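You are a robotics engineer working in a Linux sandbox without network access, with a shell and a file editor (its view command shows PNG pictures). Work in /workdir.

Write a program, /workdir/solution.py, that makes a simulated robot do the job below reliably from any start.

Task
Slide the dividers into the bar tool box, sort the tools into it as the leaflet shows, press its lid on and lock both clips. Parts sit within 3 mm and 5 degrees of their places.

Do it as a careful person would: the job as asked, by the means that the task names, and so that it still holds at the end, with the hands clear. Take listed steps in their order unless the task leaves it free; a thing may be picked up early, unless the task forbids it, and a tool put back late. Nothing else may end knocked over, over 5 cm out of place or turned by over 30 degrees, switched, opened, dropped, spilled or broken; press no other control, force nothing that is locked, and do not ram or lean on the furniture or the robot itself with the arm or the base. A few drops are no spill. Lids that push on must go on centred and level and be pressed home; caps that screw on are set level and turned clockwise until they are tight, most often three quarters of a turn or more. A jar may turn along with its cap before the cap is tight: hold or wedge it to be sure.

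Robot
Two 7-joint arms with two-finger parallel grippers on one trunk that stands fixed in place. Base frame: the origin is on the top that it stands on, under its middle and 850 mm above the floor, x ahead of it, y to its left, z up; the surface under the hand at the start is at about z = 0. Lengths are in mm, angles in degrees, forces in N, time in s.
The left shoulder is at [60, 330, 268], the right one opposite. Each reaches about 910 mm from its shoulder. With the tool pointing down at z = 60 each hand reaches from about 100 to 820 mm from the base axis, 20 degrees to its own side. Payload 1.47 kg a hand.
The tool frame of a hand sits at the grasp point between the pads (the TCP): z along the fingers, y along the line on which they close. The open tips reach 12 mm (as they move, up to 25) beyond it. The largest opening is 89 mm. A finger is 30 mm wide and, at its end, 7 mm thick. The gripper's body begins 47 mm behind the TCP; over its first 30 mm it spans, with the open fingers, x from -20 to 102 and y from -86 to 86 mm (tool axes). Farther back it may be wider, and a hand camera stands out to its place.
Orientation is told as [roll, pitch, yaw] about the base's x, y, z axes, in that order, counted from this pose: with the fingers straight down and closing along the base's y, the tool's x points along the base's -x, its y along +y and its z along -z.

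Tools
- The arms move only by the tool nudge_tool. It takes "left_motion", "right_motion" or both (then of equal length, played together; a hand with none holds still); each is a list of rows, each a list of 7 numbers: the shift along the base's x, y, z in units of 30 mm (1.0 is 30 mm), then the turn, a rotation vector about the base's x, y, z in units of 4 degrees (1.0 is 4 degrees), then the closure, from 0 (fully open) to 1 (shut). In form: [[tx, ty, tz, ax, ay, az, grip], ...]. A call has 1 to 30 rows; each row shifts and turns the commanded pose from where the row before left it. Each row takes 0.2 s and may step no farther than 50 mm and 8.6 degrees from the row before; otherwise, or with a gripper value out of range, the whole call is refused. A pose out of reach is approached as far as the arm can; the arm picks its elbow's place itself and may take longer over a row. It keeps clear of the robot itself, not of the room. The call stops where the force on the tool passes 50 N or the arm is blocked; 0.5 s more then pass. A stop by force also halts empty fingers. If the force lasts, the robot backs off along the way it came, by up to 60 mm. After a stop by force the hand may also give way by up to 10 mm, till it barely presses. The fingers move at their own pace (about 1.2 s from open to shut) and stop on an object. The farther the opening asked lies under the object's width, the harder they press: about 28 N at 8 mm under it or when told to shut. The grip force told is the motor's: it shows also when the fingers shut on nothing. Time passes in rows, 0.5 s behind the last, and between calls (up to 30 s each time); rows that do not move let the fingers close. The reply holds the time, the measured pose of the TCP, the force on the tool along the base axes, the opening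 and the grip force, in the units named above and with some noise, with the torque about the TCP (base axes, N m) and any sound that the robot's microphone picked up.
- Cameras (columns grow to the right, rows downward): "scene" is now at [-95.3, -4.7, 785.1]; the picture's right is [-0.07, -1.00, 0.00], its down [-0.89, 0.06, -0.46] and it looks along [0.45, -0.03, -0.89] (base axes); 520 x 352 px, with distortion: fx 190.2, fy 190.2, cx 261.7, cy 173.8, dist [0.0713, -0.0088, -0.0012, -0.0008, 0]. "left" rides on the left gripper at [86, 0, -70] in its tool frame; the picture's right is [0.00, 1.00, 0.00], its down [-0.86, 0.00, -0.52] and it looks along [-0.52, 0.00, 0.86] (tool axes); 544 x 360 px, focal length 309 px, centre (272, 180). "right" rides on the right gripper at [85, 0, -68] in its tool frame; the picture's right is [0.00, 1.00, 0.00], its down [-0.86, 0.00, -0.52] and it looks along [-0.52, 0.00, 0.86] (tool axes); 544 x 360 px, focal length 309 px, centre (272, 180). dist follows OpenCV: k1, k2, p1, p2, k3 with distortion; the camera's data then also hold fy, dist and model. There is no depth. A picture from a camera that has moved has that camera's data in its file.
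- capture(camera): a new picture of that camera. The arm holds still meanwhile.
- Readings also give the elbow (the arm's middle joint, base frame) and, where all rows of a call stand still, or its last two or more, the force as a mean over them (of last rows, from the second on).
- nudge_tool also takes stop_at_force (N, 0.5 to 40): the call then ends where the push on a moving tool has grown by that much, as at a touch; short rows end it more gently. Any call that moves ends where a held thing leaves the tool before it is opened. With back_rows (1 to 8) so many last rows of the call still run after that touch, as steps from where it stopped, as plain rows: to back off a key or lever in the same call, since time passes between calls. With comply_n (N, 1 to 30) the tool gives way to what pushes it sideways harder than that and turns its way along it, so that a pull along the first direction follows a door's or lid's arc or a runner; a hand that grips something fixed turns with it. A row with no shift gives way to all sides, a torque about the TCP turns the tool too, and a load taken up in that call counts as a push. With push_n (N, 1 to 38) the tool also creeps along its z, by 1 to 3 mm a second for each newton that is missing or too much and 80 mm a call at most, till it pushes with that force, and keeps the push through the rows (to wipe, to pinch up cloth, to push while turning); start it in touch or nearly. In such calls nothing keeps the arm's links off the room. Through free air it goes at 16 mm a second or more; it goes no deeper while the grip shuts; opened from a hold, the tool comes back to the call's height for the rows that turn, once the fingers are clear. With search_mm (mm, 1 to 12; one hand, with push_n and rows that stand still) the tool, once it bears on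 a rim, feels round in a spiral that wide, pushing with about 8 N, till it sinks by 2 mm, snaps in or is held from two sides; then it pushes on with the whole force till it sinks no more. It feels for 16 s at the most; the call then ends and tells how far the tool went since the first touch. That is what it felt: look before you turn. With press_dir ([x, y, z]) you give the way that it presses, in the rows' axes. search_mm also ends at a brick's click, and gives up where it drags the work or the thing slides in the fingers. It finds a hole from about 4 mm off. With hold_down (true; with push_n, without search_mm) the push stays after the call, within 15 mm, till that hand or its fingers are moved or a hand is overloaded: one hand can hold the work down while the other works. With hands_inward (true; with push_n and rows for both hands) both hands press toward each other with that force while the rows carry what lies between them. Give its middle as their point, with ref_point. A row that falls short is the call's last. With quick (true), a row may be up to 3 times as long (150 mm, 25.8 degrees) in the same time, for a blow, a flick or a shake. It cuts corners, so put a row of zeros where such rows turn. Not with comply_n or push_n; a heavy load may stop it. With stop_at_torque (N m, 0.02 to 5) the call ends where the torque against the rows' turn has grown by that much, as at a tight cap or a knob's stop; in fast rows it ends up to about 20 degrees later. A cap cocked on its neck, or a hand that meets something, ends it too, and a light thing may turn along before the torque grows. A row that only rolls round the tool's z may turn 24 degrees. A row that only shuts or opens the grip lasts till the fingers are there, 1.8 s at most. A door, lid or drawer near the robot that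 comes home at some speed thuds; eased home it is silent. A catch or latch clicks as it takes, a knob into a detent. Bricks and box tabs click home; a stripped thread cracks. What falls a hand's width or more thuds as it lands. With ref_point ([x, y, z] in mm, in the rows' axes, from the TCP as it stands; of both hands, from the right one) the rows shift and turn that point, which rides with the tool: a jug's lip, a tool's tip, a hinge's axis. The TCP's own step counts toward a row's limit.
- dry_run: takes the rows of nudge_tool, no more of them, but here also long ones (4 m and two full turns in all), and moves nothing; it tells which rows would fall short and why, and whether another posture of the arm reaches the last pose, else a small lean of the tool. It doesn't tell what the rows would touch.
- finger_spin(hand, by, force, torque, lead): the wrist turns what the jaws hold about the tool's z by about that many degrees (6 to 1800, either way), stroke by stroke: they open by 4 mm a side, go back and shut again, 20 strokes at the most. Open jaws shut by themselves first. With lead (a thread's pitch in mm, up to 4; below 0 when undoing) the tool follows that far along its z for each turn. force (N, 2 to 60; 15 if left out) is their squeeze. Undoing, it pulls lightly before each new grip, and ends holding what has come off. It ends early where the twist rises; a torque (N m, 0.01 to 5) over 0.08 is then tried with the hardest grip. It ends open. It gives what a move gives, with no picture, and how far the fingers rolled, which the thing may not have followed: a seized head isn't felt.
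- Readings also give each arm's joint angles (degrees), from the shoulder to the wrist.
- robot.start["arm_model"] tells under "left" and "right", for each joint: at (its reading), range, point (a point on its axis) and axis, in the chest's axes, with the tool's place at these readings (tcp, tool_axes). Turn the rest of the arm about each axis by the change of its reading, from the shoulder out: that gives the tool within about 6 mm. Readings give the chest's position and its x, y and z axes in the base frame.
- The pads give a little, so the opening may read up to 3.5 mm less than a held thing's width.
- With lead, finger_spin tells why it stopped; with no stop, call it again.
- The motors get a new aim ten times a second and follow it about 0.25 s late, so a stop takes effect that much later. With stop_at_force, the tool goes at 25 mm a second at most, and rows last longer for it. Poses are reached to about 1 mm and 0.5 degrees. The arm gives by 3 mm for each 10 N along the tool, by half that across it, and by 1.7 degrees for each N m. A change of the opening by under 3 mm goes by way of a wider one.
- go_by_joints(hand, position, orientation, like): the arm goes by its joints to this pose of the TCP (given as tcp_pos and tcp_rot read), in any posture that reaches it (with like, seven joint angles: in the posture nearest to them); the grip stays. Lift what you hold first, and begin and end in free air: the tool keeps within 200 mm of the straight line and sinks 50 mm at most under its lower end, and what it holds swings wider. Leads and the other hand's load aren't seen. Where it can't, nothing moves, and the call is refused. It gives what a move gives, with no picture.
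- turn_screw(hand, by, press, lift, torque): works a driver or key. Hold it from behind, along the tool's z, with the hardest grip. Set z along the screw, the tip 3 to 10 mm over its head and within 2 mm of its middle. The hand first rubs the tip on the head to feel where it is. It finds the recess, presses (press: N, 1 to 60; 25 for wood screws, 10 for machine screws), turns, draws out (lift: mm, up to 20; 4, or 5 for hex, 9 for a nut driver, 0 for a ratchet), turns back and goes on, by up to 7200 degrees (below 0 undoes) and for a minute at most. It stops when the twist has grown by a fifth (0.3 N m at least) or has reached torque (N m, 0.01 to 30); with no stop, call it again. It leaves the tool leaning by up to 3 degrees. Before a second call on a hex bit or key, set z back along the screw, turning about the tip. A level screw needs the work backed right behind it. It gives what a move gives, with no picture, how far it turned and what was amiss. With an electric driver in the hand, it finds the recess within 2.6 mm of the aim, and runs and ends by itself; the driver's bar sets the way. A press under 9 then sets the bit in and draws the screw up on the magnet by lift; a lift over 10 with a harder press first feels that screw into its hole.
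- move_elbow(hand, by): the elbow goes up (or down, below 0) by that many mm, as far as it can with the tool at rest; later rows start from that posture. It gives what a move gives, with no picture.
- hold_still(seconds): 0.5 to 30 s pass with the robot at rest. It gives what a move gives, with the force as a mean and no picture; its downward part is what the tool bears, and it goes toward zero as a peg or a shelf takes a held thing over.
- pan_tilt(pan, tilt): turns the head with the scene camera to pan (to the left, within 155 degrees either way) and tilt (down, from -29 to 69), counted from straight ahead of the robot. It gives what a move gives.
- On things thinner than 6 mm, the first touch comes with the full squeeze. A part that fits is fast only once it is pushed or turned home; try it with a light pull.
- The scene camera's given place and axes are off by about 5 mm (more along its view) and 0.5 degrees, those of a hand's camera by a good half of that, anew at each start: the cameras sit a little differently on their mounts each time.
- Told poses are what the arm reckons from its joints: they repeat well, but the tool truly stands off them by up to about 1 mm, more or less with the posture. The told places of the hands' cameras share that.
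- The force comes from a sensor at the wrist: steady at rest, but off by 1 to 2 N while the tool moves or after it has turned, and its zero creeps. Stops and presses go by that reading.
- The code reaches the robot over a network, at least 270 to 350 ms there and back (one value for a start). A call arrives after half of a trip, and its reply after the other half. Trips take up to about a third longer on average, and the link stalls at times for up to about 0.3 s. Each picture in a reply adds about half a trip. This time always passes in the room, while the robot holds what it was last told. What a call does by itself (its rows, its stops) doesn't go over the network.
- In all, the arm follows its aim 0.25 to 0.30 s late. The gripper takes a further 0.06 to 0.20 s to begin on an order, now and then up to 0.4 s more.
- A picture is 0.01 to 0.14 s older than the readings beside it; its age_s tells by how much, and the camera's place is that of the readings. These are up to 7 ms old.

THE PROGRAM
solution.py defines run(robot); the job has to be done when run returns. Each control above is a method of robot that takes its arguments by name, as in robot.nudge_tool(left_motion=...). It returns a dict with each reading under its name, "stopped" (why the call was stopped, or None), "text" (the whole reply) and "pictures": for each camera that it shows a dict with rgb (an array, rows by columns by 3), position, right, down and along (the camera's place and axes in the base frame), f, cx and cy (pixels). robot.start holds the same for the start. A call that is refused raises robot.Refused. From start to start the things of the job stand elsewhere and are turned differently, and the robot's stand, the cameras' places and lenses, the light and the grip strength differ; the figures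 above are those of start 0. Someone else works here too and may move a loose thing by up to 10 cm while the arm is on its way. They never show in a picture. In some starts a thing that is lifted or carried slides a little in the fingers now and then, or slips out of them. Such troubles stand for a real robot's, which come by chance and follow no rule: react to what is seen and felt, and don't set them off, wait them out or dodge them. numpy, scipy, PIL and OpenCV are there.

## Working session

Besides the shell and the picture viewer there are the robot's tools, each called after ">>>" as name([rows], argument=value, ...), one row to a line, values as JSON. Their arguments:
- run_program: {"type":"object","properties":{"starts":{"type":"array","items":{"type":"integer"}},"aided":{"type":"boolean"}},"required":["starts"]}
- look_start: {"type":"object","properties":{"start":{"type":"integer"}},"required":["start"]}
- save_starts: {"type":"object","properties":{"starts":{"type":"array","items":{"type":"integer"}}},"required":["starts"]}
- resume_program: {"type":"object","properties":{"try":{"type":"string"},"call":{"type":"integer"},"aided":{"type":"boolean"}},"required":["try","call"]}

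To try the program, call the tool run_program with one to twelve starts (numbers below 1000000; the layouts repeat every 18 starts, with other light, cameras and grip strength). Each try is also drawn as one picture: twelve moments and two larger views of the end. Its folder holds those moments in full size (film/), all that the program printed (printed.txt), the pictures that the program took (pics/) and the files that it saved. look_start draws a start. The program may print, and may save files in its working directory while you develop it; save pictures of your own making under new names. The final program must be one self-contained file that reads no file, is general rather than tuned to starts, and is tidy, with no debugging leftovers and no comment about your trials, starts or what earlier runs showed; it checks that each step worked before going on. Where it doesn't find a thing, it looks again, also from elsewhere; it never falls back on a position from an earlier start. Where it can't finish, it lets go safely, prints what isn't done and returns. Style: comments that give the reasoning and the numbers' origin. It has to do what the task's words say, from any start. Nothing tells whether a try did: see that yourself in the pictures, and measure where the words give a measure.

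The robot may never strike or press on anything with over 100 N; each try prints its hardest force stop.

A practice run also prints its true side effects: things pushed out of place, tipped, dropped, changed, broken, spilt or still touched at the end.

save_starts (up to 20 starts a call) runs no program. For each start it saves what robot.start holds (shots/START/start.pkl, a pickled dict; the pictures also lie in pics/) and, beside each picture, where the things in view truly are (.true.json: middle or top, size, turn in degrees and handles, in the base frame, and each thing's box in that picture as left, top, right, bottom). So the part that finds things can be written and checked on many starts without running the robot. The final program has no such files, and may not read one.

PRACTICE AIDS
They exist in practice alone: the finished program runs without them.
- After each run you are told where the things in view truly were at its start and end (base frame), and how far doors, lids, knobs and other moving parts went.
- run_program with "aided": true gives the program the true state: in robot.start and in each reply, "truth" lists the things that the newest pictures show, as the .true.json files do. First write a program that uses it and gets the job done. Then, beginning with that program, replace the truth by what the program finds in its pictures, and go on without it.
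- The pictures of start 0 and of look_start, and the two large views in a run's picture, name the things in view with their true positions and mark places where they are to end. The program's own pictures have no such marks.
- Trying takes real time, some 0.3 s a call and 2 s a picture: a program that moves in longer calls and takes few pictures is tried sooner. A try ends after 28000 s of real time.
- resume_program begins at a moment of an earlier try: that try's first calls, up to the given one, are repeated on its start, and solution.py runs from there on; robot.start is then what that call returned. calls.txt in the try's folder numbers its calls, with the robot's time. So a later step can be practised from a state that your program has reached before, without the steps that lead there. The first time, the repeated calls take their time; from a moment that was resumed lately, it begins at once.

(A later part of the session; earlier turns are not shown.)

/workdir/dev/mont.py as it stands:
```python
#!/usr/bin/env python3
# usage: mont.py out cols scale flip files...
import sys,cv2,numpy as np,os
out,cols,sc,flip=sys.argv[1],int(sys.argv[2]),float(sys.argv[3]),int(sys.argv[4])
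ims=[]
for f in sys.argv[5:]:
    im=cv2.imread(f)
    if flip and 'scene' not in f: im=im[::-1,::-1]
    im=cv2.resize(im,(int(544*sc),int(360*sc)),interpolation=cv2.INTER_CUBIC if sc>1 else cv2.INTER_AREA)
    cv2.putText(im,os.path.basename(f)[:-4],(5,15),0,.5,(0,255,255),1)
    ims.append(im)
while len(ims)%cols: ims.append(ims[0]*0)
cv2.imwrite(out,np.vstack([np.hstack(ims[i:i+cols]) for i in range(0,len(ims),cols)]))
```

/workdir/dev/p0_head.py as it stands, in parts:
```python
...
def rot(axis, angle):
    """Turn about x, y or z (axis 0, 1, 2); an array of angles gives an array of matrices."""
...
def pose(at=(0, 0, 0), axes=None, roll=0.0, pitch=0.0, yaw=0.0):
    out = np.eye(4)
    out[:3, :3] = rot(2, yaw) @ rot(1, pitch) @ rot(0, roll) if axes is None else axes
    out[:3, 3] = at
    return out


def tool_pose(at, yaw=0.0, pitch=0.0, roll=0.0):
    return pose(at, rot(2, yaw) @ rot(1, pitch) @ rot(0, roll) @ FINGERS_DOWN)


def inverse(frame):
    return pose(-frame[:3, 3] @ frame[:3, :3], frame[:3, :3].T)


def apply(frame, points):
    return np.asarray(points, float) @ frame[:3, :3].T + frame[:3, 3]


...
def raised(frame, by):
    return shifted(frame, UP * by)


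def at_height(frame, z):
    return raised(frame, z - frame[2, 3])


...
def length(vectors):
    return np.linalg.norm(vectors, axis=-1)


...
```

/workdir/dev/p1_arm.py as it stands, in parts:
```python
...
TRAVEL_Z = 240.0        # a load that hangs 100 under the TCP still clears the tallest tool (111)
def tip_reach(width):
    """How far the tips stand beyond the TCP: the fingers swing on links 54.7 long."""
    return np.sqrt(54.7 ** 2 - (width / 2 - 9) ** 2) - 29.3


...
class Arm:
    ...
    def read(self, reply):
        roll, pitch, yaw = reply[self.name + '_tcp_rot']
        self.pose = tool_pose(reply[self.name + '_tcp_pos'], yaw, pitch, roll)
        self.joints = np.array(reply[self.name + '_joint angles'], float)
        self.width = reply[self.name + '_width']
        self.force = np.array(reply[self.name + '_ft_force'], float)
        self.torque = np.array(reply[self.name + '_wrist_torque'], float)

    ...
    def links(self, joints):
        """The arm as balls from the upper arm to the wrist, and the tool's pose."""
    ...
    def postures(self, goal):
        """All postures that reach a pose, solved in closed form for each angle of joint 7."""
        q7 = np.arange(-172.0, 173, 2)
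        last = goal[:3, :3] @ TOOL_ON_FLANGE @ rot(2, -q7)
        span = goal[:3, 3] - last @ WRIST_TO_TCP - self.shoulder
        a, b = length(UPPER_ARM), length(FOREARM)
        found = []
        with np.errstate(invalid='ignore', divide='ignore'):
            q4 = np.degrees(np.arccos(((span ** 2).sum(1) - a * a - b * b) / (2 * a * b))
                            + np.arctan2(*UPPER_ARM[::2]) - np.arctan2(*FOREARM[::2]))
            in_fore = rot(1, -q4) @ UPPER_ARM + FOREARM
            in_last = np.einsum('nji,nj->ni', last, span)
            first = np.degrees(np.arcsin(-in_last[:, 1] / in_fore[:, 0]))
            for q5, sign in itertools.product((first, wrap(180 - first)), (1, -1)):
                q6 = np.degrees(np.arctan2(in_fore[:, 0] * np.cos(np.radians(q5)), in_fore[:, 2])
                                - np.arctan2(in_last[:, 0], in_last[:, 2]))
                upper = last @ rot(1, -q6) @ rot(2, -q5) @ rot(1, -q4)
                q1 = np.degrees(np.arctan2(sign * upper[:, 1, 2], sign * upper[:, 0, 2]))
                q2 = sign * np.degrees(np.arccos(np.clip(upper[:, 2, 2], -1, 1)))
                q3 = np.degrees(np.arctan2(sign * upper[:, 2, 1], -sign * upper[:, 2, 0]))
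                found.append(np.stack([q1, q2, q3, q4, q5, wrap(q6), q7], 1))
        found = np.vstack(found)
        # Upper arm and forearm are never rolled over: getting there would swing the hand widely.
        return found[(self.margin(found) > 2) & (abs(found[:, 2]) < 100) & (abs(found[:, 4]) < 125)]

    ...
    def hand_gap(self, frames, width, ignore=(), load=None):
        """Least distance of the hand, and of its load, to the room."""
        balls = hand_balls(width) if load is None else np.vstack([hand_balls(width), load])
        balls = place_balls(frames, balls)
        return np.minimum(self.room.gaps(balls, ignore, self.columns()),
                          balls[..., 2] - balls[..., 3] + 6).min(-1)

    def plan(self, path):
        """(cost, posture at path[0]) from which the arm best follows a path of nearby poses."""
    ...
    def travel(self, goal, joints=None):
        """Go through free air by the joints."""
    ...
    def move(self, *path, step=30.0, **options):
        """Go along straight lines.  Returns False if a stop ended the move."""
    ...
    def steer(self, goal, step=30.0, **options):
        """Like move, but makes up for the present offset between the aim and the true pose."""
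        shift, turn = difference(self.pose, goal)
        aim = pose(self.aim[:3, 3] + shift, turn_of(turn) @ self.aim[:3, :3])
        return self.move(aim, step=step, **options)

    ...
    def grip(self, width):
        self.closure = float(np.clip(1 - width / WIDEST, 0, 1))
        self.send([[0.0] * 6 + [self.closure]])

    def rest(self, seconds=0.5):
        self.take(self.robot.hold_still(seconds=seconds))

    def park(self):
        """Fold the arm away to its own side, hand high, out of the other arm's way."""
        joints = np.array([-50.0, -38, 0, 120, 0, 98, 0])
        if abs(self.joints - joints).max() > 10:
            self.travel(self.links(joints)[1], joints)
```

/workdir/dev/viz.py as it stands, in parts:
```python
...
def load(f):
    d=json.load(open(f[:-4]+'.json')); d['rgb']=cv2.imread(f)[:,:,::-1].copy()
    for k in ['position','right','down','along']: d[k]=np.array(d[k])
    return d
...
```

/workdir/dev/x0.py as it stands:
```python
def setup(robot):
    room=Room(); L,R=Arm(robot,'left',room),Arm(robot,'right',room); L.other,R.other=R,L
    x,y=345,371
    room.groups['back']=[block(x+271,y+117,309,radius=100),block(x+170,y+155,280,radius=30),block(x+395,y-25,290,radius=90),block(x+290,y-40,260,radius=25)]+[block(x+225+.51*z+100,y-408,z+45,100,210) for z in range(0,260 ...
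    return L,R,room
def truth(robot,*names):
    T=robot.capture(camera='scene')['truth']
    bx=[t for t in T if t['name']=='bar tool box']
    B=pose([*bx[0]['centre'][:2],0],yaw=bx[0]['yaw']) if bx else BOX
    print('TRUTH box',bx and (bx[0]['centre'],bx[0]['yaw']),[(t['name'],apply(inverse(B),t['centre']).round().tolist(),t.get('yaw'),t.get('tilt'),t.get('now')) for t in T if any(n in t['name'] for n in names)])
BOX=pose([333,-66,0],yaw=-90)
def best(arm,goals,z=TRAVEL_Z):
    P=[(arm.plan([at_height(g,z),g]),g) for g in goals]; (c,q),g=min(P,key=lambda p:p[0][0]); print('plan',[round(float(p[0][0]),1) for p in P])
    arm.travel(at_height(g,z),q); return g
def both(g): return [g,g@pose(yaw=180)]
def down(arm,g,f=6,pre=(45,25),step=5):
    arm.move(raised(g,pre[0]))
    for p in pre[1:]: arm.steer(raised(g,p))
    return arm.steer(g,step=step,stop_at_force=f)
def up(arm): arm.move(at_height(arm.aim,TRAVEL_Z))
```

```bash
cd /workdir/dev; python3 - <<'E'
s=open('p1_arm.py').read()
s=s.replace("found = np.vstack(found)\n","found = np.vstack(found) * self.signs\n")
open('p1_arm.py','w').write(s)
E
cat > t1.py <<'E'
exec(open('p0_head.py').read()); exec(open('p1_arm.py').read()); exec(open('x0.py').read())
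import pickle,time,json
class Rb: start=pickle.load(open('../shots/0/start.pkl','rb'))
np.set_printoptions(precision=1,suppress=True,linewidth=200)
L,R,room=setup(Rb)
for a in (L,R):
    print(a.signs,a.links(a.joints)[1][:3,3],a.pose[:3,3]); P=a.postures(a.pose); print(P[length(P-a.joints).argmin()],a.joints)
for t in json.load(open('../shots/0/pics/000_scene.true.json'))['things']: print(t)
E
python3 t1.py; python3 mont.py /tmp/m.png 3 1 1 ../runs/004_start0/pics/{032,035,039,043,048,052}_right.png ../runs/004_start0/pics/{073,077,081}_left.png
```

```text
[-1  1 -1  1 -1  1 -1] [366.  139.9 353.7] [366.2 140.4 354.1]
[  63.1  -25.5  -24.2  118.3  -10.1   85.2 -138. ] [  61.2  -25.   -22.7  118.3   -9.4   85.1 -138.7]
[1 1 1 1 1 1 1] [ 443.9 -132.5  272.3] [ 443.9 -132.6  272.2]
[  47.8   -9.4  -19.2  119.2   -3.2   69.6 -150. ] [  53.6   -9.7  -24.6  119.1   -4.3   69.7 -149.2]
{'name': 'bar tool box', 'centre': [333.0, -66.0, 43.0], 'size': [266.0, 195.0, 86.0], 'yaw': -90.0, 'tilt': 0, 'foot_top_z': [0.0, 86.0], 'box': [237, 139, 299, 188]}
{'name': 'long divider', 'centre': [345.0, 371.0, 34.0], 'size': [238.0, 13.0, 55.0], 'yaw': 0.0, 'tilt': 0, 'foot_top_z': [6.0, 61.0], 'box': [158, 142, 173, 195]}
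{'name': 'cross divider', 'centre': [420.0, 331.0, 34.0], 'size': [128.0, 13.0, 55.0], 'yaw': 0.0, 'tilt': 0, 'foot_top_z': [6.0, 61.0], 'box': [174, 138, 182, 168]}
{'name': 'cross divider', 'centre': [270.0, 331.0, 34.0], 'size': [128.0, 13.0, 55.0], 'yaw': 0.0, 'tilt': 0, 'foot_top_z': [6.0, 61.0], 'box': [168, 167, 178, 199]}
{'name': 'short divider', 'centre': [250.0, 291.0, 34.0], 'size': [77.0, 3.0, 55.0], 'yaw': 0.0, 'tilt': 0, 'foot_top_z': [6.0, 61.0], 'box': [179, 175, 186, 197]}
{'name': 'sticker roll', 'centre': [270.0, 237.0, 26.0], 'size': [58.0, 58.0, 40.0], 'yaw': -90.0, 'tilt': 0, 'foot_top_z': [6.0, 46.0], 'box': [188, 174, 205, 190]}
{'name': 'spare charger', 'centre': [511.0, 55.0, 29.0], 'size': [40.0, 24.0, 58.0], 'yaw': 47.0, 'tilt': 0, 'foot_top_z': [0.0, 58.0], 'box': [234, 130, 243, 142]}
{'name': 'cased whisk', 'centre': [564.0, 282.0, 53.0], 'size': [54.0, 54.0, 105.0], 'yaw': -8.0, 'tilt': 0, 'foot_top_z': [0.0, 105.0], 'box': [180, 113, 199, 137]}
{'name': 'straw bundle', 'centre': [336.0, -253.0, 15.0], 'size': [200.0, 20.0, 18.0], 'yaw': -5.0, 'tilt': 0, 'foot_top_z': [6.0, 24.0], 'box': [302, 144, 311, 184]}
{'name': 'straw bundle', 'centre': [319.0, -290.0, 15.0], 'size': [200.0, 20.0, 18.0], 'yaw': -5.0, 'tilt': 0, 'foot_top_z': [6.0, 24.0], 'box': [311, 146, 320, 187]}
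{'name': 'small measuring cup', 'centre': [87.0, 31.0, 24.0], 'size': [53.0, 52.0, 48.0], 'yaw': -180.0, 'tilt': 0, 'foot_top_z': [0.0, 48.0], 'box': [240, 213, 253, 228]}
{'name': 'small measuring cup', 'centre': [301.0, 447.0, 24.0], 'size': [53.0, 52.0, 48.0], 'yaw': 71.0, 'tilt': 0, 'foot_top_z': [0.0, 48.0], 'box': [137, 170, 154, 185]}
{'name': 'small measuring cup', 'centre': [461.0, 136.0, 30.0], 'size': [53.0, 52.0, 48.0], 'yaw': -79.0, 'tilt': 0, 'foot_top_z': [6.0, 54.0], 'box': [215, 136, 227, 150]}
{'name': 'tool box lid', 'centre': [314.0, -410.0, 24.0], 'size': [254.0, 194.0, 36.0], 'yaw': -5.0, 'tilt': 0, 'foot_top_z': [6.0, 42.0], 'box': [317, 142, 368, 192]}
{'name': 'right lid clip', 'centre': [333.0, -204.0, 58.0], 'handles': [[333.0, -204.0, 49.0]], 'moves': 'turns', 'axis': [1.0, 0.0, 0.0], 'pivot': [333.0, -196.0, 70.0], 'now': 149.5, 'shut_open': [0.0, 150.0], 'box': [295, 150, 302, 169]}
{'name': 'tool box leaflet', 'centre': [666.0, -37.0, 133.0], 'size': [420.0, 193.0, 265.0], 'yaw': -91.0, 'tilt': 0, 'foot_top_z': [0.0, 265.0], 'box': [204, 56, 299, 130]}
```

View /tmp/m.png

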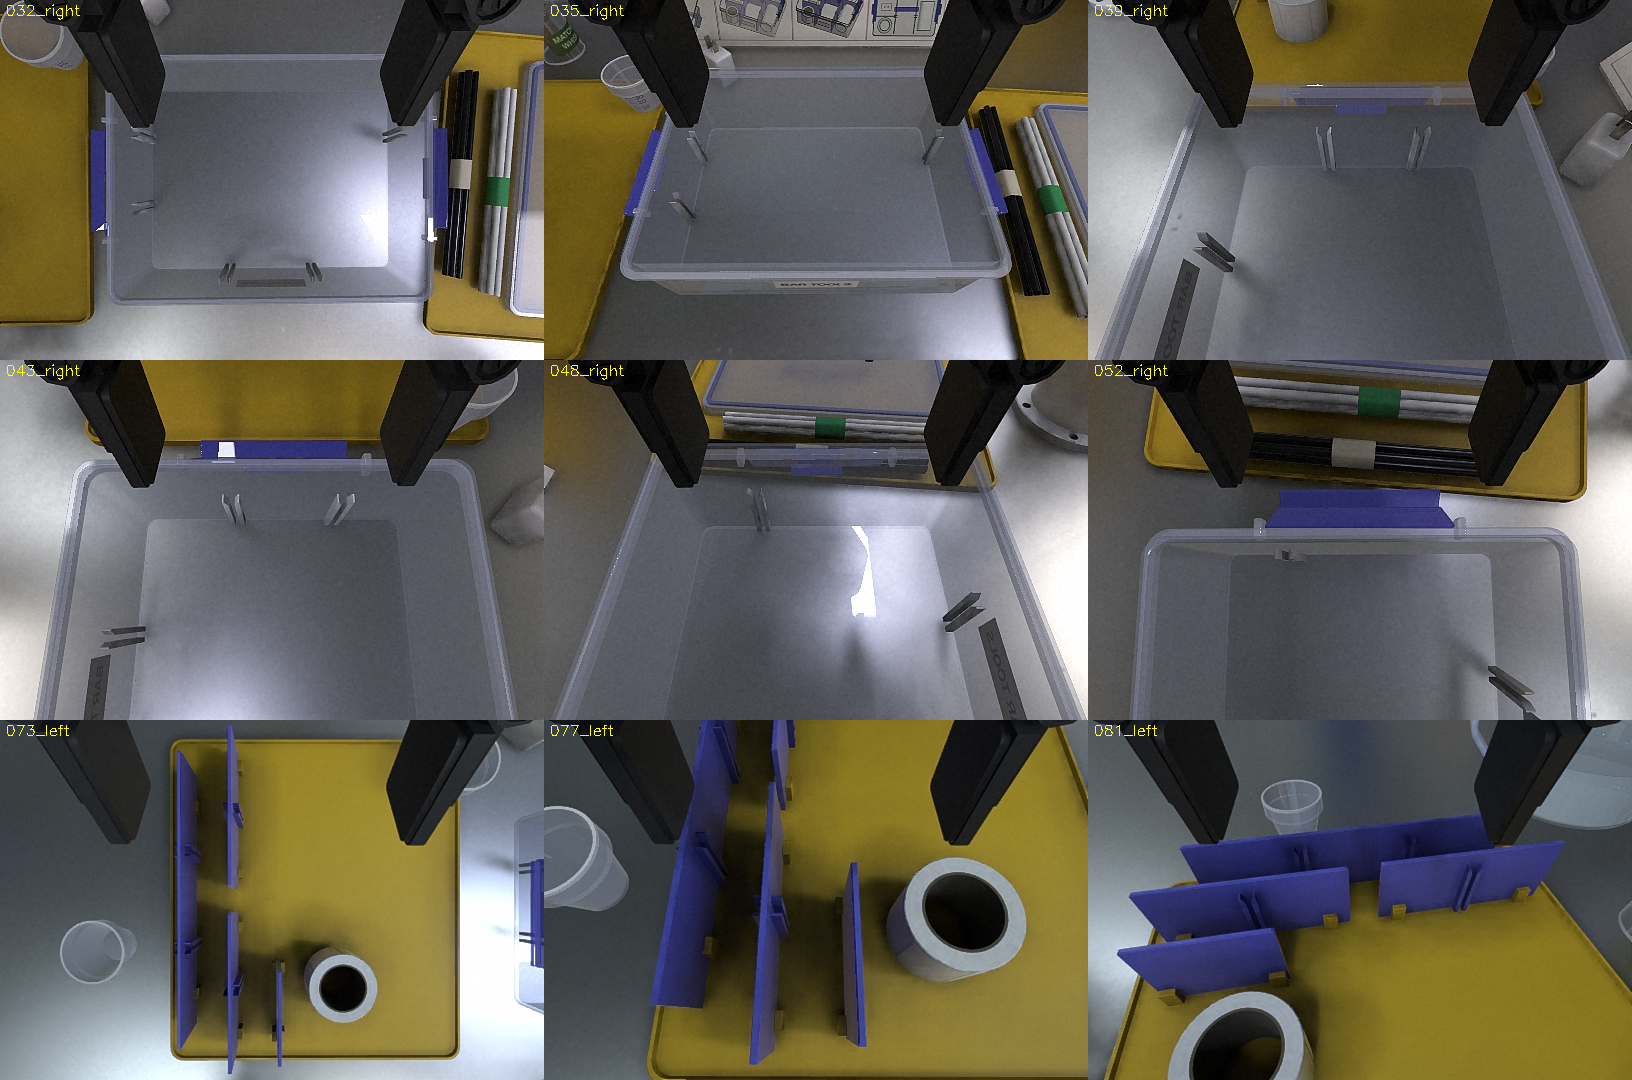

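```bash
cd /workdir/dev; cat > x1.py <<'E'
def run(robot):
    L,R,room=setup(robot); R.park()
    for src,dst,off in (((345,371),(0,41.5,0),0),((270,331),(-40.5,-25,90),23),((420,331),(40.5,-25,90),23),((250,291),(-81,-25,0),0)):
        L.grip(20)
        O=pose([off,0,0])
        g=best(L,[g@O for g in both(tool_pose([*src,61-20+25]))]); down(L,g); L.grip(0); up(L); robot.capture(camera='left')
        g=best(L,[g@O for g in both(BOX@tool_pose([*dst[:2],59-20+25-3],dst[2]))]); robot.capture(camera='left');down(L,g,6,(100,75,64)); L.rest(); L.grip(12); up(L)
        truth(robot,'divider')
    L.grip(45)
    g=best(L,both(tool_pose([511,55,26+25],47))); down(L,g); L.grip(0); up(L); robot.capture(camera='left')
    g=best(L,both(BOX@tool_pose([-81,8.25,26+25]))); down(L,g,4,(90,65)); L.grip(30); up(L)
    L.grip(0)
    g=best(L,both(tool_pose([270,237,46-12+25]))); down(L,g); L.grip(30); up(L); robot.capture(camera='left')
    g=best(L,both(BOX@tool_pose([-81,-58,40-12+25],90))); down(L,g,4,(90,65)); L.grip(4); up(L)
    robot.capture(camera='left');L.park()
    truth(robot,'divider','roll','charger')
E
cat p0_head.py p1_arm.py x0.py x1.py dbg.py > ../solution.py
```

```text
(no output)
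```

>>> run_program(starts=[0], aided=true)

```text
start 0: the program ran to its end; ended at 189 s after 106 calls; force stops 0; side effects: none; picture: runs/008_start0/film.png
truly, at the start (base frame, mm): bar tool box middle [333.0, -66.0, 43.0], turned -90.0 degrees; long divider middle [345.0, 371.0, 34.0], turned 0.0 degrees; cross divider middle [420.0, 331.0, 34.0], turned 0.0 degrees; cross divider middle [270.0, 331.0, 34.0], turned 0.0 degrees; short divider middle [250.0, 291.0, 34.0], turned 0.0 degrees; sticker roll middle [270.0, 237.0, 26.0], turned -90.0 degrees; spare charger middle [511.0, 55.0, 29.0], turned 47.0 degrees; cased whisk middle [564.0, 282.0, 53.0], turned -8.0 degrees; straw bundle middle [336.0, -253.0, 15.0], turned -5.0 degrees; straw bundle middle [319.0, -290.0, 15.0], turned -5.0 degrees; small measuring cup middle [87.0, 31.0, 24.0], turned -180.0 degrees; small measuring cup middle [301.0, 447.0, 24.0], turned 71.0 degrees; small measuring cup middle [461.0, 136.0, 30.0], turned -79.0 degrees; tool box lid middle [314.0, -410.0, 24.0], turned -5.0 degrees; right lid clip middle [333.0, -204.0, 58.0], turned to 149.5 degrees (shut 0.0, open 150.0); tool box leaflet middle [666.0, -37.0, 133.0], turned -91.0 degrees
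truly, at the end (base frame, mm): bar tool box middle [332.0, -66.0, 43.0], turned -90.0 degrees; long divider middle [374.0, -67.0, 32.0], turned -90.0 degrees; cross divider middle [308.0, -107.0, 32.0], turned 0.0 degrees; cross divider middle [307.0, -26.0, 32.0], turned -1.0 degrees; short divider middle [308.0, 15.0, 32.0], turned -91.0 degrees; sticker roll middle [277.0, 24.0, 24.0], turned -85.0 degrees; spare charger middle [340.0, 13.0, 33.0], turned -90.0 degrees; cased whisk middle [564.0, 282.0, 53.0], turned -8.0 degrees; straw bundle middle [336.0, -253.0, 15.0], turned -5.0 degrees; straw bundle middle [319.0, -290.0, 15.0], turned -5.0 degrees; small measuring cup middle [87.0, 31.0, 24.0], turned -180.0 degrees; small measuring cup middle [301.0, 447.0, 24.0], turned 71.0 degrees; small measuring cup middle [461.0, 136.0, 30.0], turned -79.0 degrees; tool box lid middle [314.0, -410.0, 24.0], turned -5.0 degrees; water pitcher lid middle [616.0, 488.0, 288.0], turned -111.0 degrees; right tool tray middle [317.0, -374.0, 5.0], turned -95.0 degrees
truly, parts that move: right lid clip turns from 0 (shut) to 150 (open) degrees: 149.5 at the start, 149.5 to 149.7 on the way, 149.7 at the end; left lid clip turns from 0 (shut) to 150 (open) degrees: 149.5 at the start, 149.5 to 149.7 on the way, 149.7 at the end
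```

```bash
cd /workdir/runs/008_start0; cut -c1-210 log.txt | grep -v "captu" | awk 'NR>0' | grep -E "TRUTH|go_by|plan|stop_at|d=\[0.0,0.0,0.0\]|hold" ; ls pics; python3 ../../dev/mont.py /tmp/m.png 3 1 1 $(ls pics/*left.png | tail -n +2)
```

```text
   #1 go_by r  t=3.9 [230.5,-533.0,409.0] [-0.1,-0.1,129.9] F[0.4,0.4,0.2] T[-0.08,0.16,0.11] w=88.9/0.1 q[-49,-38,-1,120,0,98,1]
   #2 nudge l  d=[0.0,0.0,0.0] t=6.0 [366.2,140.4,353.9] [0.0,0.0,0.1] F[0.1,-0.1,0.0] T[0.01,0.03,0.0] w=20.1/0.1
plan [1.6, 0.9]
   #3 go_by l  t=9.6 [344.5,371.3,239.8] [0.1,0.1,179.9] F[-0.1,0.1,-0.2] T[-0.03,0.03,0.09] w=20.1/0.0 q[-7,-38,-1,148,0,70,-8]
   #6 nudge l {'stop_at_force': 6} d=[0.9,0.1,-25.0] t=14.7 [344.5,370.9,65.2] [0.1,0.1,-179.7] F[0.2,-0.1,-0.1] T[0.0,0.03,0.01] w=20.1/0.2
   #7 nudge l  d=[0.0,0.0,0.0] t=16.2 [344.7,370.9,65.3] [-0.2,-0.1,179.9] F[0.2,0.8,0.0] T[-0.01,0.02,0.07] w=3.0/25.0
plan [0.3, 0.0]
   #10 go_by l  t=21.8 [375.2,-65.4,240.6] [0.0,0.0,90.0] F[0.5,-0.3,-0.6] T[0.04,0.05,-0.02] w=2.7/24.8 q[41,6,11,107,-1,66,-38]
   #15 nudge l {'stop_at_force': 6} d=[0.4,-0.4,-63.6] t=30.3 [374.4,-66.2,63.3] [-0.1,-0.1,90.0] F[0.2,-0.7,2.9] T[0.35,0.03,0.0] w=2.7/24.8
   #16 hold_ l {'seconds': 0.5} t=31.7 [374.4,-66.0,63.3] [-0.1,-0.1,90.0] F[0.1,-0.3,2.6] T[0.32,0.03,-0.01] w=2.7/24.9
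   #17 nudge l  d=[0.0,0.0,0.0] t=33.0 [373.9,-65.4,61.3] [0.0,0.3,89.9] F[0.0,0.0,0.1] T[0.0,0.0,0.0] w=12.2/0.0
TRUTH box ([332.0, -67.0, 43.0], -90.0) [('long divider', [0.0, 41.0, 32.0], -90.0, 0, None), ('cross divider', [-398.0, 88.0, 34.0], 0.0, 0, None), ('cross divider', [-398.0, -62.0, 34.0], 0.0, 0, None), ('sho
   #20 nudge l  d=[0.0,0.0,0.0] t=37.0 [374.3,-65.4,240.5] [0.0,0.4,90.0] F[0.0,0.0,-0.4] T[0.0,0.01,0.0] w=20.1/0.0
plan [10.3, 4.1]
   #21 go_by l  t=39.0 [332.2,198.2,379.7] [-13.5,6.6,141.5] F[-0.2,0.0,-0.2] T[0.0,-0.02,0.03] w=20.1/0.2 q[57,-42,-13,128,-23,88,10]
   #22 go_by l  t=41.1 [293.4,330.5,240.2] [0.0,0.1,-179.9] F[-0.2,-0.2,-0.2] T[0.02,-0.01,0.02] w=20.1/0.0 q[84,-91,-43,148,-48,113,61]
   #25 nudge l {'stop_at_force': 6} d=[-0.9,0.3,-25.5] t=46.2 [293.0,331.6,66.1] [0.2,0.0,179.8] F[0.2,0.2,0.1] T[-0.02,0.04,-0.02] w=20.1/0.0
   #26 nudge l  d=[0.0,0.0,0.0] t=47.9 [293.0,331.5,66.1] [0.2,0.0,179.8] F[0.1,0.0,0.2] T[0.0,0.01,-0.02] w=2.7/25.2
plan [0.2, 0.1]
   #29 go_by l  t=53.5 [331.0,-25.4,239.9] [0.1,0.1,-179.8] F[0.3,-0.1,-0.3] T[0.02,0.05,-0.01] w=2.7/25.1 q[44,-5,8,120,1,64,52]
   #34 nudge l {'stop_at_force': 6} d=[0.3,0.1,-63.6] t=61.5 [331.3,-25.9,64.5] [-0.1,0.1,179.7] F[-0.1,0.0,0.5] T[0.02,0.01,0.01] w=2.7/25.6 stopped in row 13 (left hand): the force on the tool changed by as m
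   #35 hold_ l {'seconds': 0.5} t=62.9 [331.3,-25.9,64.5] [-0.1,0.1,179.7] F[0.1,-0.1,0.4] T[0.02,0.01,0.01] w=2.7/24.5
   #36 nudge l  d=[0.0,0.0,0.0] t=64.2 [330.5,-25.8,64.5] [-0.1,-0.1,179.8] F[-0.1,0.1,0.0] T[0.0,-0.01,-0.01] w=12.2/0.1
TRUTH box ([331.0, -66.0, 43.0], -90.0) [('long divider', [1.0, 42.0, 32.0], -90.0, 0, None), ('cross divider', [-397.0, 89.0, 34.0], 0.0, 0, None), ('cross divider', [-40.0, -24.0, 32.0], 0.0, 0, None), ('shor
   #39 nudge l  d=[0.0,0.0,0.0] t=68.4 [331.1,-25.3,239.4] [-0.1,-0.1,179.8] F[-0.2,-0.1,0.0] T[0.01,-0.01,0.0] w=20.1/0.0
plan [2.3, 0.0]
   #40 go_by l  t=71.3 [442.9,329.8,239.7] [-0.1,-0.1,-180.0] F[-0.2,0.1,0.1] T[-0.02,-0.03,0.0] w=20.1/0.1 q[0,-17,0,132,0,65,0]
   #43 nudge l {'stop_at_force': 6} d=[-0.1,0.0,-25.9] t=77.1 [442.1,331.3,65.2] [0.3,0.2,-180.0] F[-0.1,0.0,-0.1] T[0.04,0.0,0.0] w=20.1/0.1
   #44 nudge l  d=[0.0,0.0,0.0] t=78.8 [442.8,331.2,65.7] [0.1,0.3,180.0] F[0.3,0.8,0.0] T[0.07,0.01,0.03] w=2.7/24.9
plan [0.3, 0.1]
   #47 go_by l  t=83.8 [330.6,-106.7,239.9] [-0.2,0.0,-180.0] F[-0.1,0.1,-0.2] T[-0.01,-0.02,0.0] w=2.7/25.1 q[57,8,1,105,0,67,58]
   #52 nudge l {'stop_at_force': 6} d=[0.2,-1.0,-63.2] t=91.8 [331.1,-107.3,64.0] [-0.3,0.0,180.0] F[0.1,-0.2,0.4] T[0.02,-0.01,0.0] w=2.7/25.0 stopped in row 13 (left hand): the force on the tool changed by as
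   #53 hold_ l {'seconds': 0.5} t=93.2 [331.1,-107.3,64.0] [-0.3,0.0,180.0] F[-0.1,0.0,0.1] T[0.02,-0.04,0.0] w=2.7/24.5
   #54 nudge l  d=[0.0,0.0,0.0] t=94.7 [331.1,-107.3,64.0] [-0.3,0.0,180.0] F[0.0,0.0,-0.2] T[0.01,-0.01,0.01] w=12.2/0.0
TRUTH box ([331.0, -66.0, 43.0], -90.0) [('long divider', [1.0, 42.0, 32.0], -90.0, 0, None), ('cross divider', [41.0, -24.0, 32.0], 0.0, 0, None), ('cross divider', [-40.0, -24.0, 32.0], 0.0, 0, None), ('short
   #57 nudge l  d=[0.0,0.0,0.0] t=98.8 [331.0,-107.6,239.6] [0.0,-0.2,180.0] F[0.1,0.2,-0.1] T[-0.02,0.0,0.0] w=20.1/0.0
plan [9.0, 8.9]
   #58 go_by l  t=101.0 [261.1,156.2,385.2] [-1.3,10.5,-174.4] F[0.3,0.3,0.4] T[-0.02,0.03,-0.01] w=20.1/0.1 q[75,-46,-14,128,-20,95,68]
   #59 go_by l  t=103.3 [250.0,290.6,239.6] [0.0,-0.1,-179.9] F[-0.1,0.3,0.0] T[-0.03,-0.02,0.0] w=20.1/0.0 q[98,-98,-37,152,-43,120,79]
   #62 nudge l {'stop_at_force': 6} d=[-0.6,0.2,-24.2] t=108.1 [249.2,290.8,66.5] [0.0,0.2,-179.9] F[-0.2,0.4,-0.1] T[-0.04,-0.02,0.01] w=20.1/0.1
   #63 nudge l  d=[0.0,0.0,0.0] t=109.8 [249.3,290.7,66.6] [0.0,0.2,-179.9] F[-0.1,-0.1,0.0] T[0.01,-0.02,0.0] w=2.7/24.9
plan [0.3, 0.0]
   #66 go_by l  t=115.6 [308.2,14.8,239.4] [-0.1,0.0,90.0] F[-0.1,0.2,-0.5] T[-0.03,-0.02,-0.03] w=2.7/25.0 q[52,-14,0,129,0,64,-38]
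   #71 nudge l {'stop_at_force': 6} d=[0.5,-0.3,-64.8] t=123.5 [308.2,15.5,64.9] [0.3,0.0,89.6] F[0.0,0.3,0.8] T[-0.02,-0.02,0.01] w=2.7/24.9 stopped in row 13 (left hand): the force on the tool changed by as m
   #72 hold_ l {'seconds': 0.5} t=124.9 [308.2,15.3,64.9] [0.3,0.0,89.6] F[0.0,0.2,0.2] T[-0.02,0.01,0.0] w=2.7/24.2
   #73 nudge l  d=[0.0,0.0,0.0] t=126.4 [308.2,15.3,64.9] [0.3,0.0,89.6] F[0.1,0.1,-0.2] T[-0.01,0.0,0.01] w=12.2/0.1
TRUTH box ([332.0, -66.0, 43.0], -90.0) [('long divider', [1.0, 42.0, 32.0], -90.0, 0, None), ('cross divider', [41.0, -24.0, 32.0], 0.0, 0, None), ('cross divider', [-40.0, -25.0, 32.0], -1.0, 0, None), ('shor
   #76 nudge l  d=[0.0,0.0,0.0] t=130.8 [308.0,15.5,240.4] [0.4,0.0,89.6] F[0.1,-0.1,0.1] T[0.02,0.02,-0.01] w=44.8/0.1
plan [0.2, 0.1]
   #77 go_by l  t=134.2 [511.6,55.2,239.7] [0.1,-0.2,-132.7] F[0.0,0.1,-0.3] T[-0.01,0.01,0.01] w=44.8/0.0 q[35,11,-4,102,1,67,78]
   #80 nudge l {'stop_at_force': 6} d=[-0.1,-0.2,-24.7] t=139.3 [510.7,55.0,51.3] [0.1,-0.1,-132.8] F[-0.1,-0.1,0.1] T[0.01,-0.03,0.0] w=44.8/0.1
   #81 nudge l  d=[0.0,0.0,0.0] t=140.9 [510.8,54.9,51.6] [0.1,-0.1,-132.8] F[-0.1,-0.1,0.4] T[0.04,-0.02,0.0] w=23.9/27.6
plan [0.3, 0.0]
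   #84 go_by l  t=147.3 [341.2,15.5,240.4] [-0.1,0.0,89.9] F[0.2,-0.3,-0.2] T[0.06,0.01,-0.01] w=23.9/28.2 q[46,-10,2,125,0,64,-42]
   #87 nudge l {'stop_at_force': 4} d=[-0.1,0.3,-65.5] t=153.9 [341.0,14.9,55.6] [0.0,-0.1,90.0] F[-0.6,0.5,0.9] T[-0.01,-0.02,0.01] w=23.9/27.8 stopped in row 14 (left hand): the force on the tool changed by a
   #88 nudge l  d=[0.0,0.0,0.0] t=155.4 [341.1,14.9,55.5] [0.5,-0.1,90.0] F[-0.1,0.1,0.0] T[0.0,0.0,0.0] w=30.0/0.2
   #90 nudge l  d=[0.0,0.0,0.0] t=159.4 [341.1,14.6,239.4] [0.2,0.1,90.0] F[-0.2,0.1,-0.1] T[0.0,-0.02,0.0] w=0.0/22.6
plan [4.6, 4.5]
   #91 go_by l  t=163.0 [270.0,236.7,239.9] [0.1,-0.1,179.9] F[-0.3,0.0,0.1] T[0.01,-0.03,0.03] w=0.0/22.5 q[108,-91,-42,149,-47,114,85]
   #94 nudge l {'stop_at_force': 6} d=[0.8,0.2,-24.7] t=167.9 [271.0,237.5,59.1] [-0.1,0.2,-179.9] F[0.0,0.5,0.0] T[-0.05,-0.02,0.02] w=0.0/22.2
   #95 nudge l  d=[0.0,0.0,0.0] t=169.5 [270.8,236.8,59.3] [-0.1,0.1,-179.9] F[-0.3,0.1,0.1] T[-0.02,-0.02,0.01] w=30.8/0.0
plan [0.3, 0.1]
   #98 go_by l  t=175.1 [275.1,14.5,239.8] [0.1,0.0,180.0] F[0.0,0.1,-0.4] T[-0.01,0.01,0.01] w=30.8/0.1 q[55,-17,0,133,0,64,56]
   #101 nudge l {'stop_at_force': 4} d=[-0.4,0.1,-65.3] t=181.3 [275.4,15.4,69.5] [-0.4,0.1,-180.0] F[-0.3,-0.1,1.2] T[0.03,0.02,0.0] w=30.0/0.2 stopped in row 12 (left hand): the force on the tool changed by a
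   #102 nudge l  d=[0.0,0.0,0.0] t=183.0 [275.4,15.5,69.3] [-0.4,0.1,180.0] F[0.4,-0.3,0.0] T[0.05,0.06,0.0] w=4.2/0.0
   #105 go_by l  t=188.7 [229.9,532.9,408.5] [0.1,-0.1,-130.3] F[0.1,-0.1,0.2] T[0.01,0.02,-0.02] w=4.2/0.0 q[-49,-38,-1,120,0,98,0]
TRUTH box ([332.0, -66.0, 43.0], -90.0) [('long divider', [1.0, 42.0, 32.0], -90.0, 0, None), ('cross divider', [41.0, -24.0, 32.0], 0.0, 0, None), ('cross divider', [-40.0, -25.0, 32.0], -1.0, 0, None), ('shor
000_left.json
000_left.png
000_right.json
000_right.png
000_scene.json
000_scene.png
012_left.json
012_left.png
014_left.json
014_left.png
024_scene.json
024_scene.png
035_left.json
035_left.png
038_left.json
038_left.png
047_scene.json
047_scene.png
057_left.json
057_left.png
059_left.json
059_left.png
069_scene.json
069_scene.png
080_left.json
080_left.png
083_left.json
083_left.png
092_scene.json
092_scene.png
101_left.json
101_left.png
119_left.json
119_left.png
127_left.json
127_left.png
129_scene.json
129_scene.png
```

View /tmp/m.png

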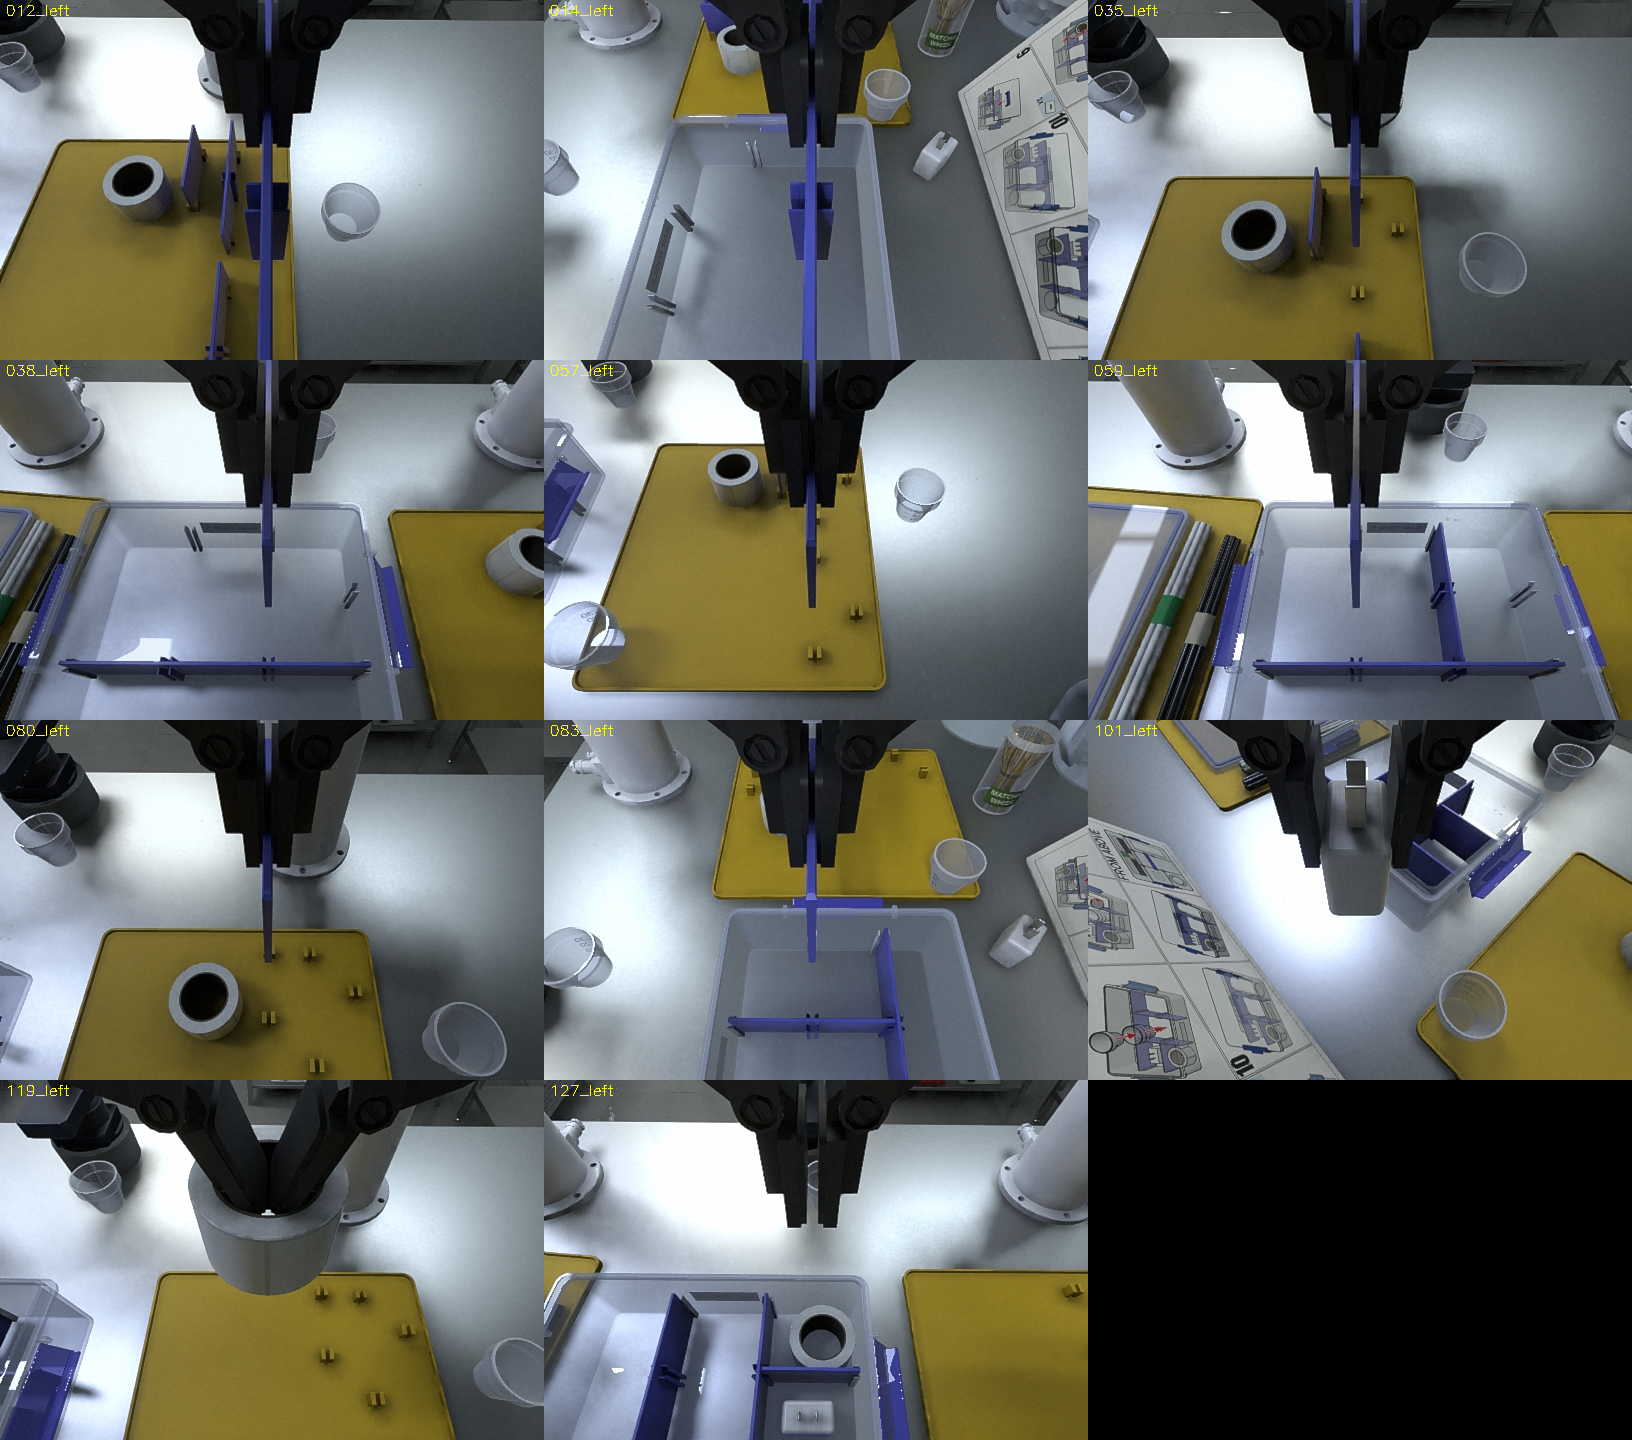

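```bash
cd /workdir; tail -22 runs/008_start0/calls.txt | cut -c1-120
```

```text
85 148.9 s nudge_tool
86 150.0 s nudge_tool
87 153.9 s nudge_tool
88 155.4 s nudge_tool
89 157.7 s nudge_tool
90 159.4 s nudge_tool
91 163.0 s go_by_joints
92 164.9 s nudge_tool
93 166.0 s nudge_tool
94 167.9 s nudge_tool
95 169.5 s nudge_tool
96 171.8 s nudge_tool
97 172.2 s capture
98 175.1 s go_by_joints
99 176.7 s nudge_tool
100 177.9 s nudge_tool
101 181.3 s nudge_tool
102 183.0 s nudge_tool
103 185.1 s nudge_tool
104 185.5 s capture
105 188.7 s go_by_joints
106 189.1 s capture
```

```bash
cd /workdir/dev; python3 - <<'E'
s=open('x0.py').read()
s=s.replace("def setup(robot):\n","def setup(robot):\n    if 'arm_model' not in robot.start: print('no model'); robot.start['arm_model']=pickle.load(open('/workdir/shots/0/start.pkl','rb'))['arm_model']\n")
s=s.replace("BOX=pose([333,-66,0],yaw=-90)","BOX=pose([331.8,-66,0],yaw=-90.3)")
s+='''
def along(g,d): return g@pose([0,0,-d])
def look(arm,target,dist,az,el):
    # camera at dist from target, looking with heading az and depression el
    out=[]
    for roll in (0,180):
        a=rot(2,az)@rot(1,el)@np.array([1.,0,0]); r=rot(2,az)@np.array([0,-1.,0])*(1 if roll else -1); C=pose(np.array(target)-dist*a,np.stack([r,np.cross(a,r),a],1))
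        t=np.radians(31.13); M=pose([86,0,-70],np.array([[0,1,0],[-np.cos(t),0,-np.sin(t)],[-np.sin(t),0,np.cos(t)]]).T)
        g=C@inverse(M); out.append((arm.plan([g]),g))
    (c,q),g=min(out,key=lambda p:p[0][0]); arm.travel(g,q)
'''
open('x0.py','w').write(s)
E
cat > x2.py <<'E'
def run(robot):
    L,R,room=setup(robot); L.closure=1-30/89; up(L)
    look(R,apply(BOX,[0,-25,40]),400,80,55)
    def shot(): robot.capture(camera='right')
    L.grip(28)
    g=best(L,[tool_pose([270,237,46-16+25],y)@pose([0,s*21,0]) for y in (0,90,180,270) for s in (1,-1)]); down(L,g); L.grip(0); up(L); robot.capture(camera='left')
    s=np.sign(apply(inverse(g),[270,237,0])[1]); off=29-L.width/2
    c=[h for h in both(BOX@tool_pose([-81-7+off,-58,44-16+25-2],90)) if np.sign(apply(inverse(h),apply(BOX,[-88,-58,0]))[1])==s]
    g=best(L,c); down(L,g,4,(90,65)); shot(); L.grip(L.width+5); L.move(raised(L.aim,60)); truth(robot,'roll')
    L.grip(0); g=pose(apply(BOX,[-86,-58,44-8+25]),g[:3,:3]); L.move(raised(g,40)); L.steer(g,step=5,stop_at_force=3); robot.capture(camera='left')
    L.grip(12); robot.capture(camera='left'); L.steer(pose(apply(BOX,[-81,-58,44-8+25]),g[:3,:3]),step=2); truth(robot,'roll'); L.grip(16); robot.capture(camera='left'); L.grip(3); up(L); truth(robot,'roll')
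    for i,c in enumerate(((461,136,54),(301,447,48),(87,31,48))):
        L.grip(72); tip=tip_reach(50)
        C=[]
        for p in (0,15,-15,30,-30,45,-45):
            for y in range(0,360,15):
                g=along(tool_pose(np.array(c)-[0,0,4],y,p),tip-8); gap=L.hand_gap(np.array([g,raised(g,80)]),72)
                if gap>10: C.append((L.plan([at_height(g,TRAVEL_Z),g])[0]+abs(p)/15,p,y,gap,g))
            if C and min(x[0] for x in C)<3: break
        cost,p,y,gap,g=min(C,key=lambda x:x[0]); print('cup',cost,p,y,gap)
        best(L,[g]); down(L,g,4); L.grip(46); up(L); robot.capture(camera='left')
        g=best(L,[BOX@along(tool_pose([0,-25,52-4-2],y,p),tip-8) for y in (0,180)]); down(L,g,3,(100,75)); shot(); robot.capture(camera='left'); truth(robot,'cup'); L.grip(62); up(L); shot()
        truth(robot,'cup')
    L.grip(80); tip=tip_reach(54); C=[]
    for p in (55,):
        for y in range(0,360,15):
            g=along(tool_pose([564,282,88],y,p),tip-8); gap=L.hand_gap(np.array([g,raised(g,80)]),80)
            if gap>10: C.append((L.plan([at_height(g,TRAVEL_Z),g])[0],p,y,gap,g))
    cost,p,y,gap,g=min(C,key=lambda x:x[0]); print('whisk',cost,p,y,gap)
    best(L,[g]); down(L,g,4,(60,40)); L.grip(0); up(L); robot.capture(camera='left')
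    W=pose([564,282,0],yaw=y); G=inverse(W)@g     # whisk frame at foot; tool leans toward W's +x or -x
    al=17; lean=np.sign(G[0,3])
    # foot toward the front wall, side facing the hand on top
    ax=np.array([0,np.cos(np.radians(al)),np.sin(np.radians(al))]); top=np.array([0,-ax[2],ax[1]])
    F=pose(np.array([81,-25-52.5,4])+27*top,np.stack([top*lean,np.cross(ax,top*lean),ax],1))
    g=best(L,[BOX@F@G]); print(inverse(BOX)@g); down(L,raised(g,-2),3,(110,75)); shot(); robot.capture(camera='left'); truth(robot,'whisk')
    L.grip(60); truth(robot,'whisk'); up(L); shot(); robot.capture(camera='left'); truth(robot,'whisk'); L.rest(3); truth(robot,'whisk')
E
cat p0_head.py p1_arm.py x0.py x2.py dbg.py > ../solution.py
```

```text
(no output)
```

>>> resume_program(try="runs/008_start0", call=88, aided=true)

```text
start 0: the program ran to its end; ended at 207 s after 32 calls; force stops 0; side effects: none; picture: runs/009_start0/film.png
truly, at the start (base frame, mm): bar tool box middle [333.0, -66.0, 43.0], turned -90.0 degrees; long divider middle [345.0, 371.0, 34.0], turned 0.0 degrees; cross divider middle [420.0, 331.0, 34.0], turned 0.0 degrees; cross divider middle [270.0, 331.0, 34.0], turned 0.0 degrees; short divider middle [250.0, 291.0, 34.0], turned 0.0 degrees; sticker roll middle [270.0, 237.0, 26.0], turned -90.0 degrees; spare charger middle [511.0, 55.0, 29.0], turned 47.0 degrees; cased whisk middle [564.0, 282.0, 53.0], turned -8.0 degrees; straw bundle middle [336.0, -253.0, 15.0], turned -5.0 degrees; straw bundle middle [319.0, -290.0, 15.0], turned -5.0 degrees; small measuring cup middle [87.0, 31.0, 24.0], turned -180.0 degrees; small measuring cup middle [301.0, 447.0, 24.0], turned 71.0 degrees; small measuring cup middle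 [461.0, 136.0, 30.0], turned -79.0 degrees; tool box lid middle [314.0, -410.0, 24.0], turned -5.0 degrees; right lid clip middle [333.0, -204.0, 58.0], turned to 149.5 degrees (shut 0.0, open 150.0); tool box leaflet middle [666.0, -37.0, 133.0], turned -91.0 degrees
truly, at the end (base frame, mm): bar tool box middle [332.0, -66.0, 43.0], turned -90.0 degrees; long divider middle [374.0, -67.0, 32.0], turned -90.0 degrees; cross divider middle [308.0, -107.0, 32.0], turned 0.0 degrees; cross divider middle [307.0, -26.0, 32.0], turned 0.0 degrees; short divider middle [307.0, 15.0, 32.0], turned -91.0 degrees; sticker roll middle [273.0, 15.0, 24.0], turned -179.0 degrees; spare charger middle [340.0, 13.0, 33.0], turned -90.0 degrees; cased whisk middle [564.0, 282.0, 53.0], turned -8.0 degrees; straw bundle middle [336.0, -253.0, 15.0], turned -5.0 degrees; straw bundle middle [319.0, -290.0, 15.0], turned -5.0 degrees; small measuring cup middle [87.0, 31.0, 24.0], turned -180.0 degrees; small measuring cup middle [301.0, 447.0, 24.0], turned 71.0 degrees; small measuring cup middle [461.0, 136.0, 30.0], turned -79.0 degrees; tool box lid middle [314.0, -410.0, 24.0], turned -5.0 degrees; left lid clip middle [333.0, 72.0, 58.0], turned to 149.7 degrees (shut 0.0, open 150.0); right lid clip middle [331.0, -205.0, 58.0], turned to 149.7 degrees (shut 0.0, open 150.0)
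truly, parts that move: right lid clip turns from 0 (shut) to 150 (open) degrees: 149.5 at the start, 149.5 to 149.7 on the way, 149.7 at the end; left lid clip turns from 0 (shut) to 150 (open) degrees: 149.5 at the start, 149.5 to 149.7 on the way, 149.7 at the end
CRASH y", line 547, in run
    try: _run(spy)
         ~~~~^^^^^
  File "solution.py", line 496, in run
    if gap>10: C.append((L.plan([at_height(g,TRAVEL_Z),g])[0]+abs(p)/15,p,y,gap,g))
       ^^^^^^
ValueError: The truth value of an array with more than one element is ambiguous. Use a.any() or a.all()
```

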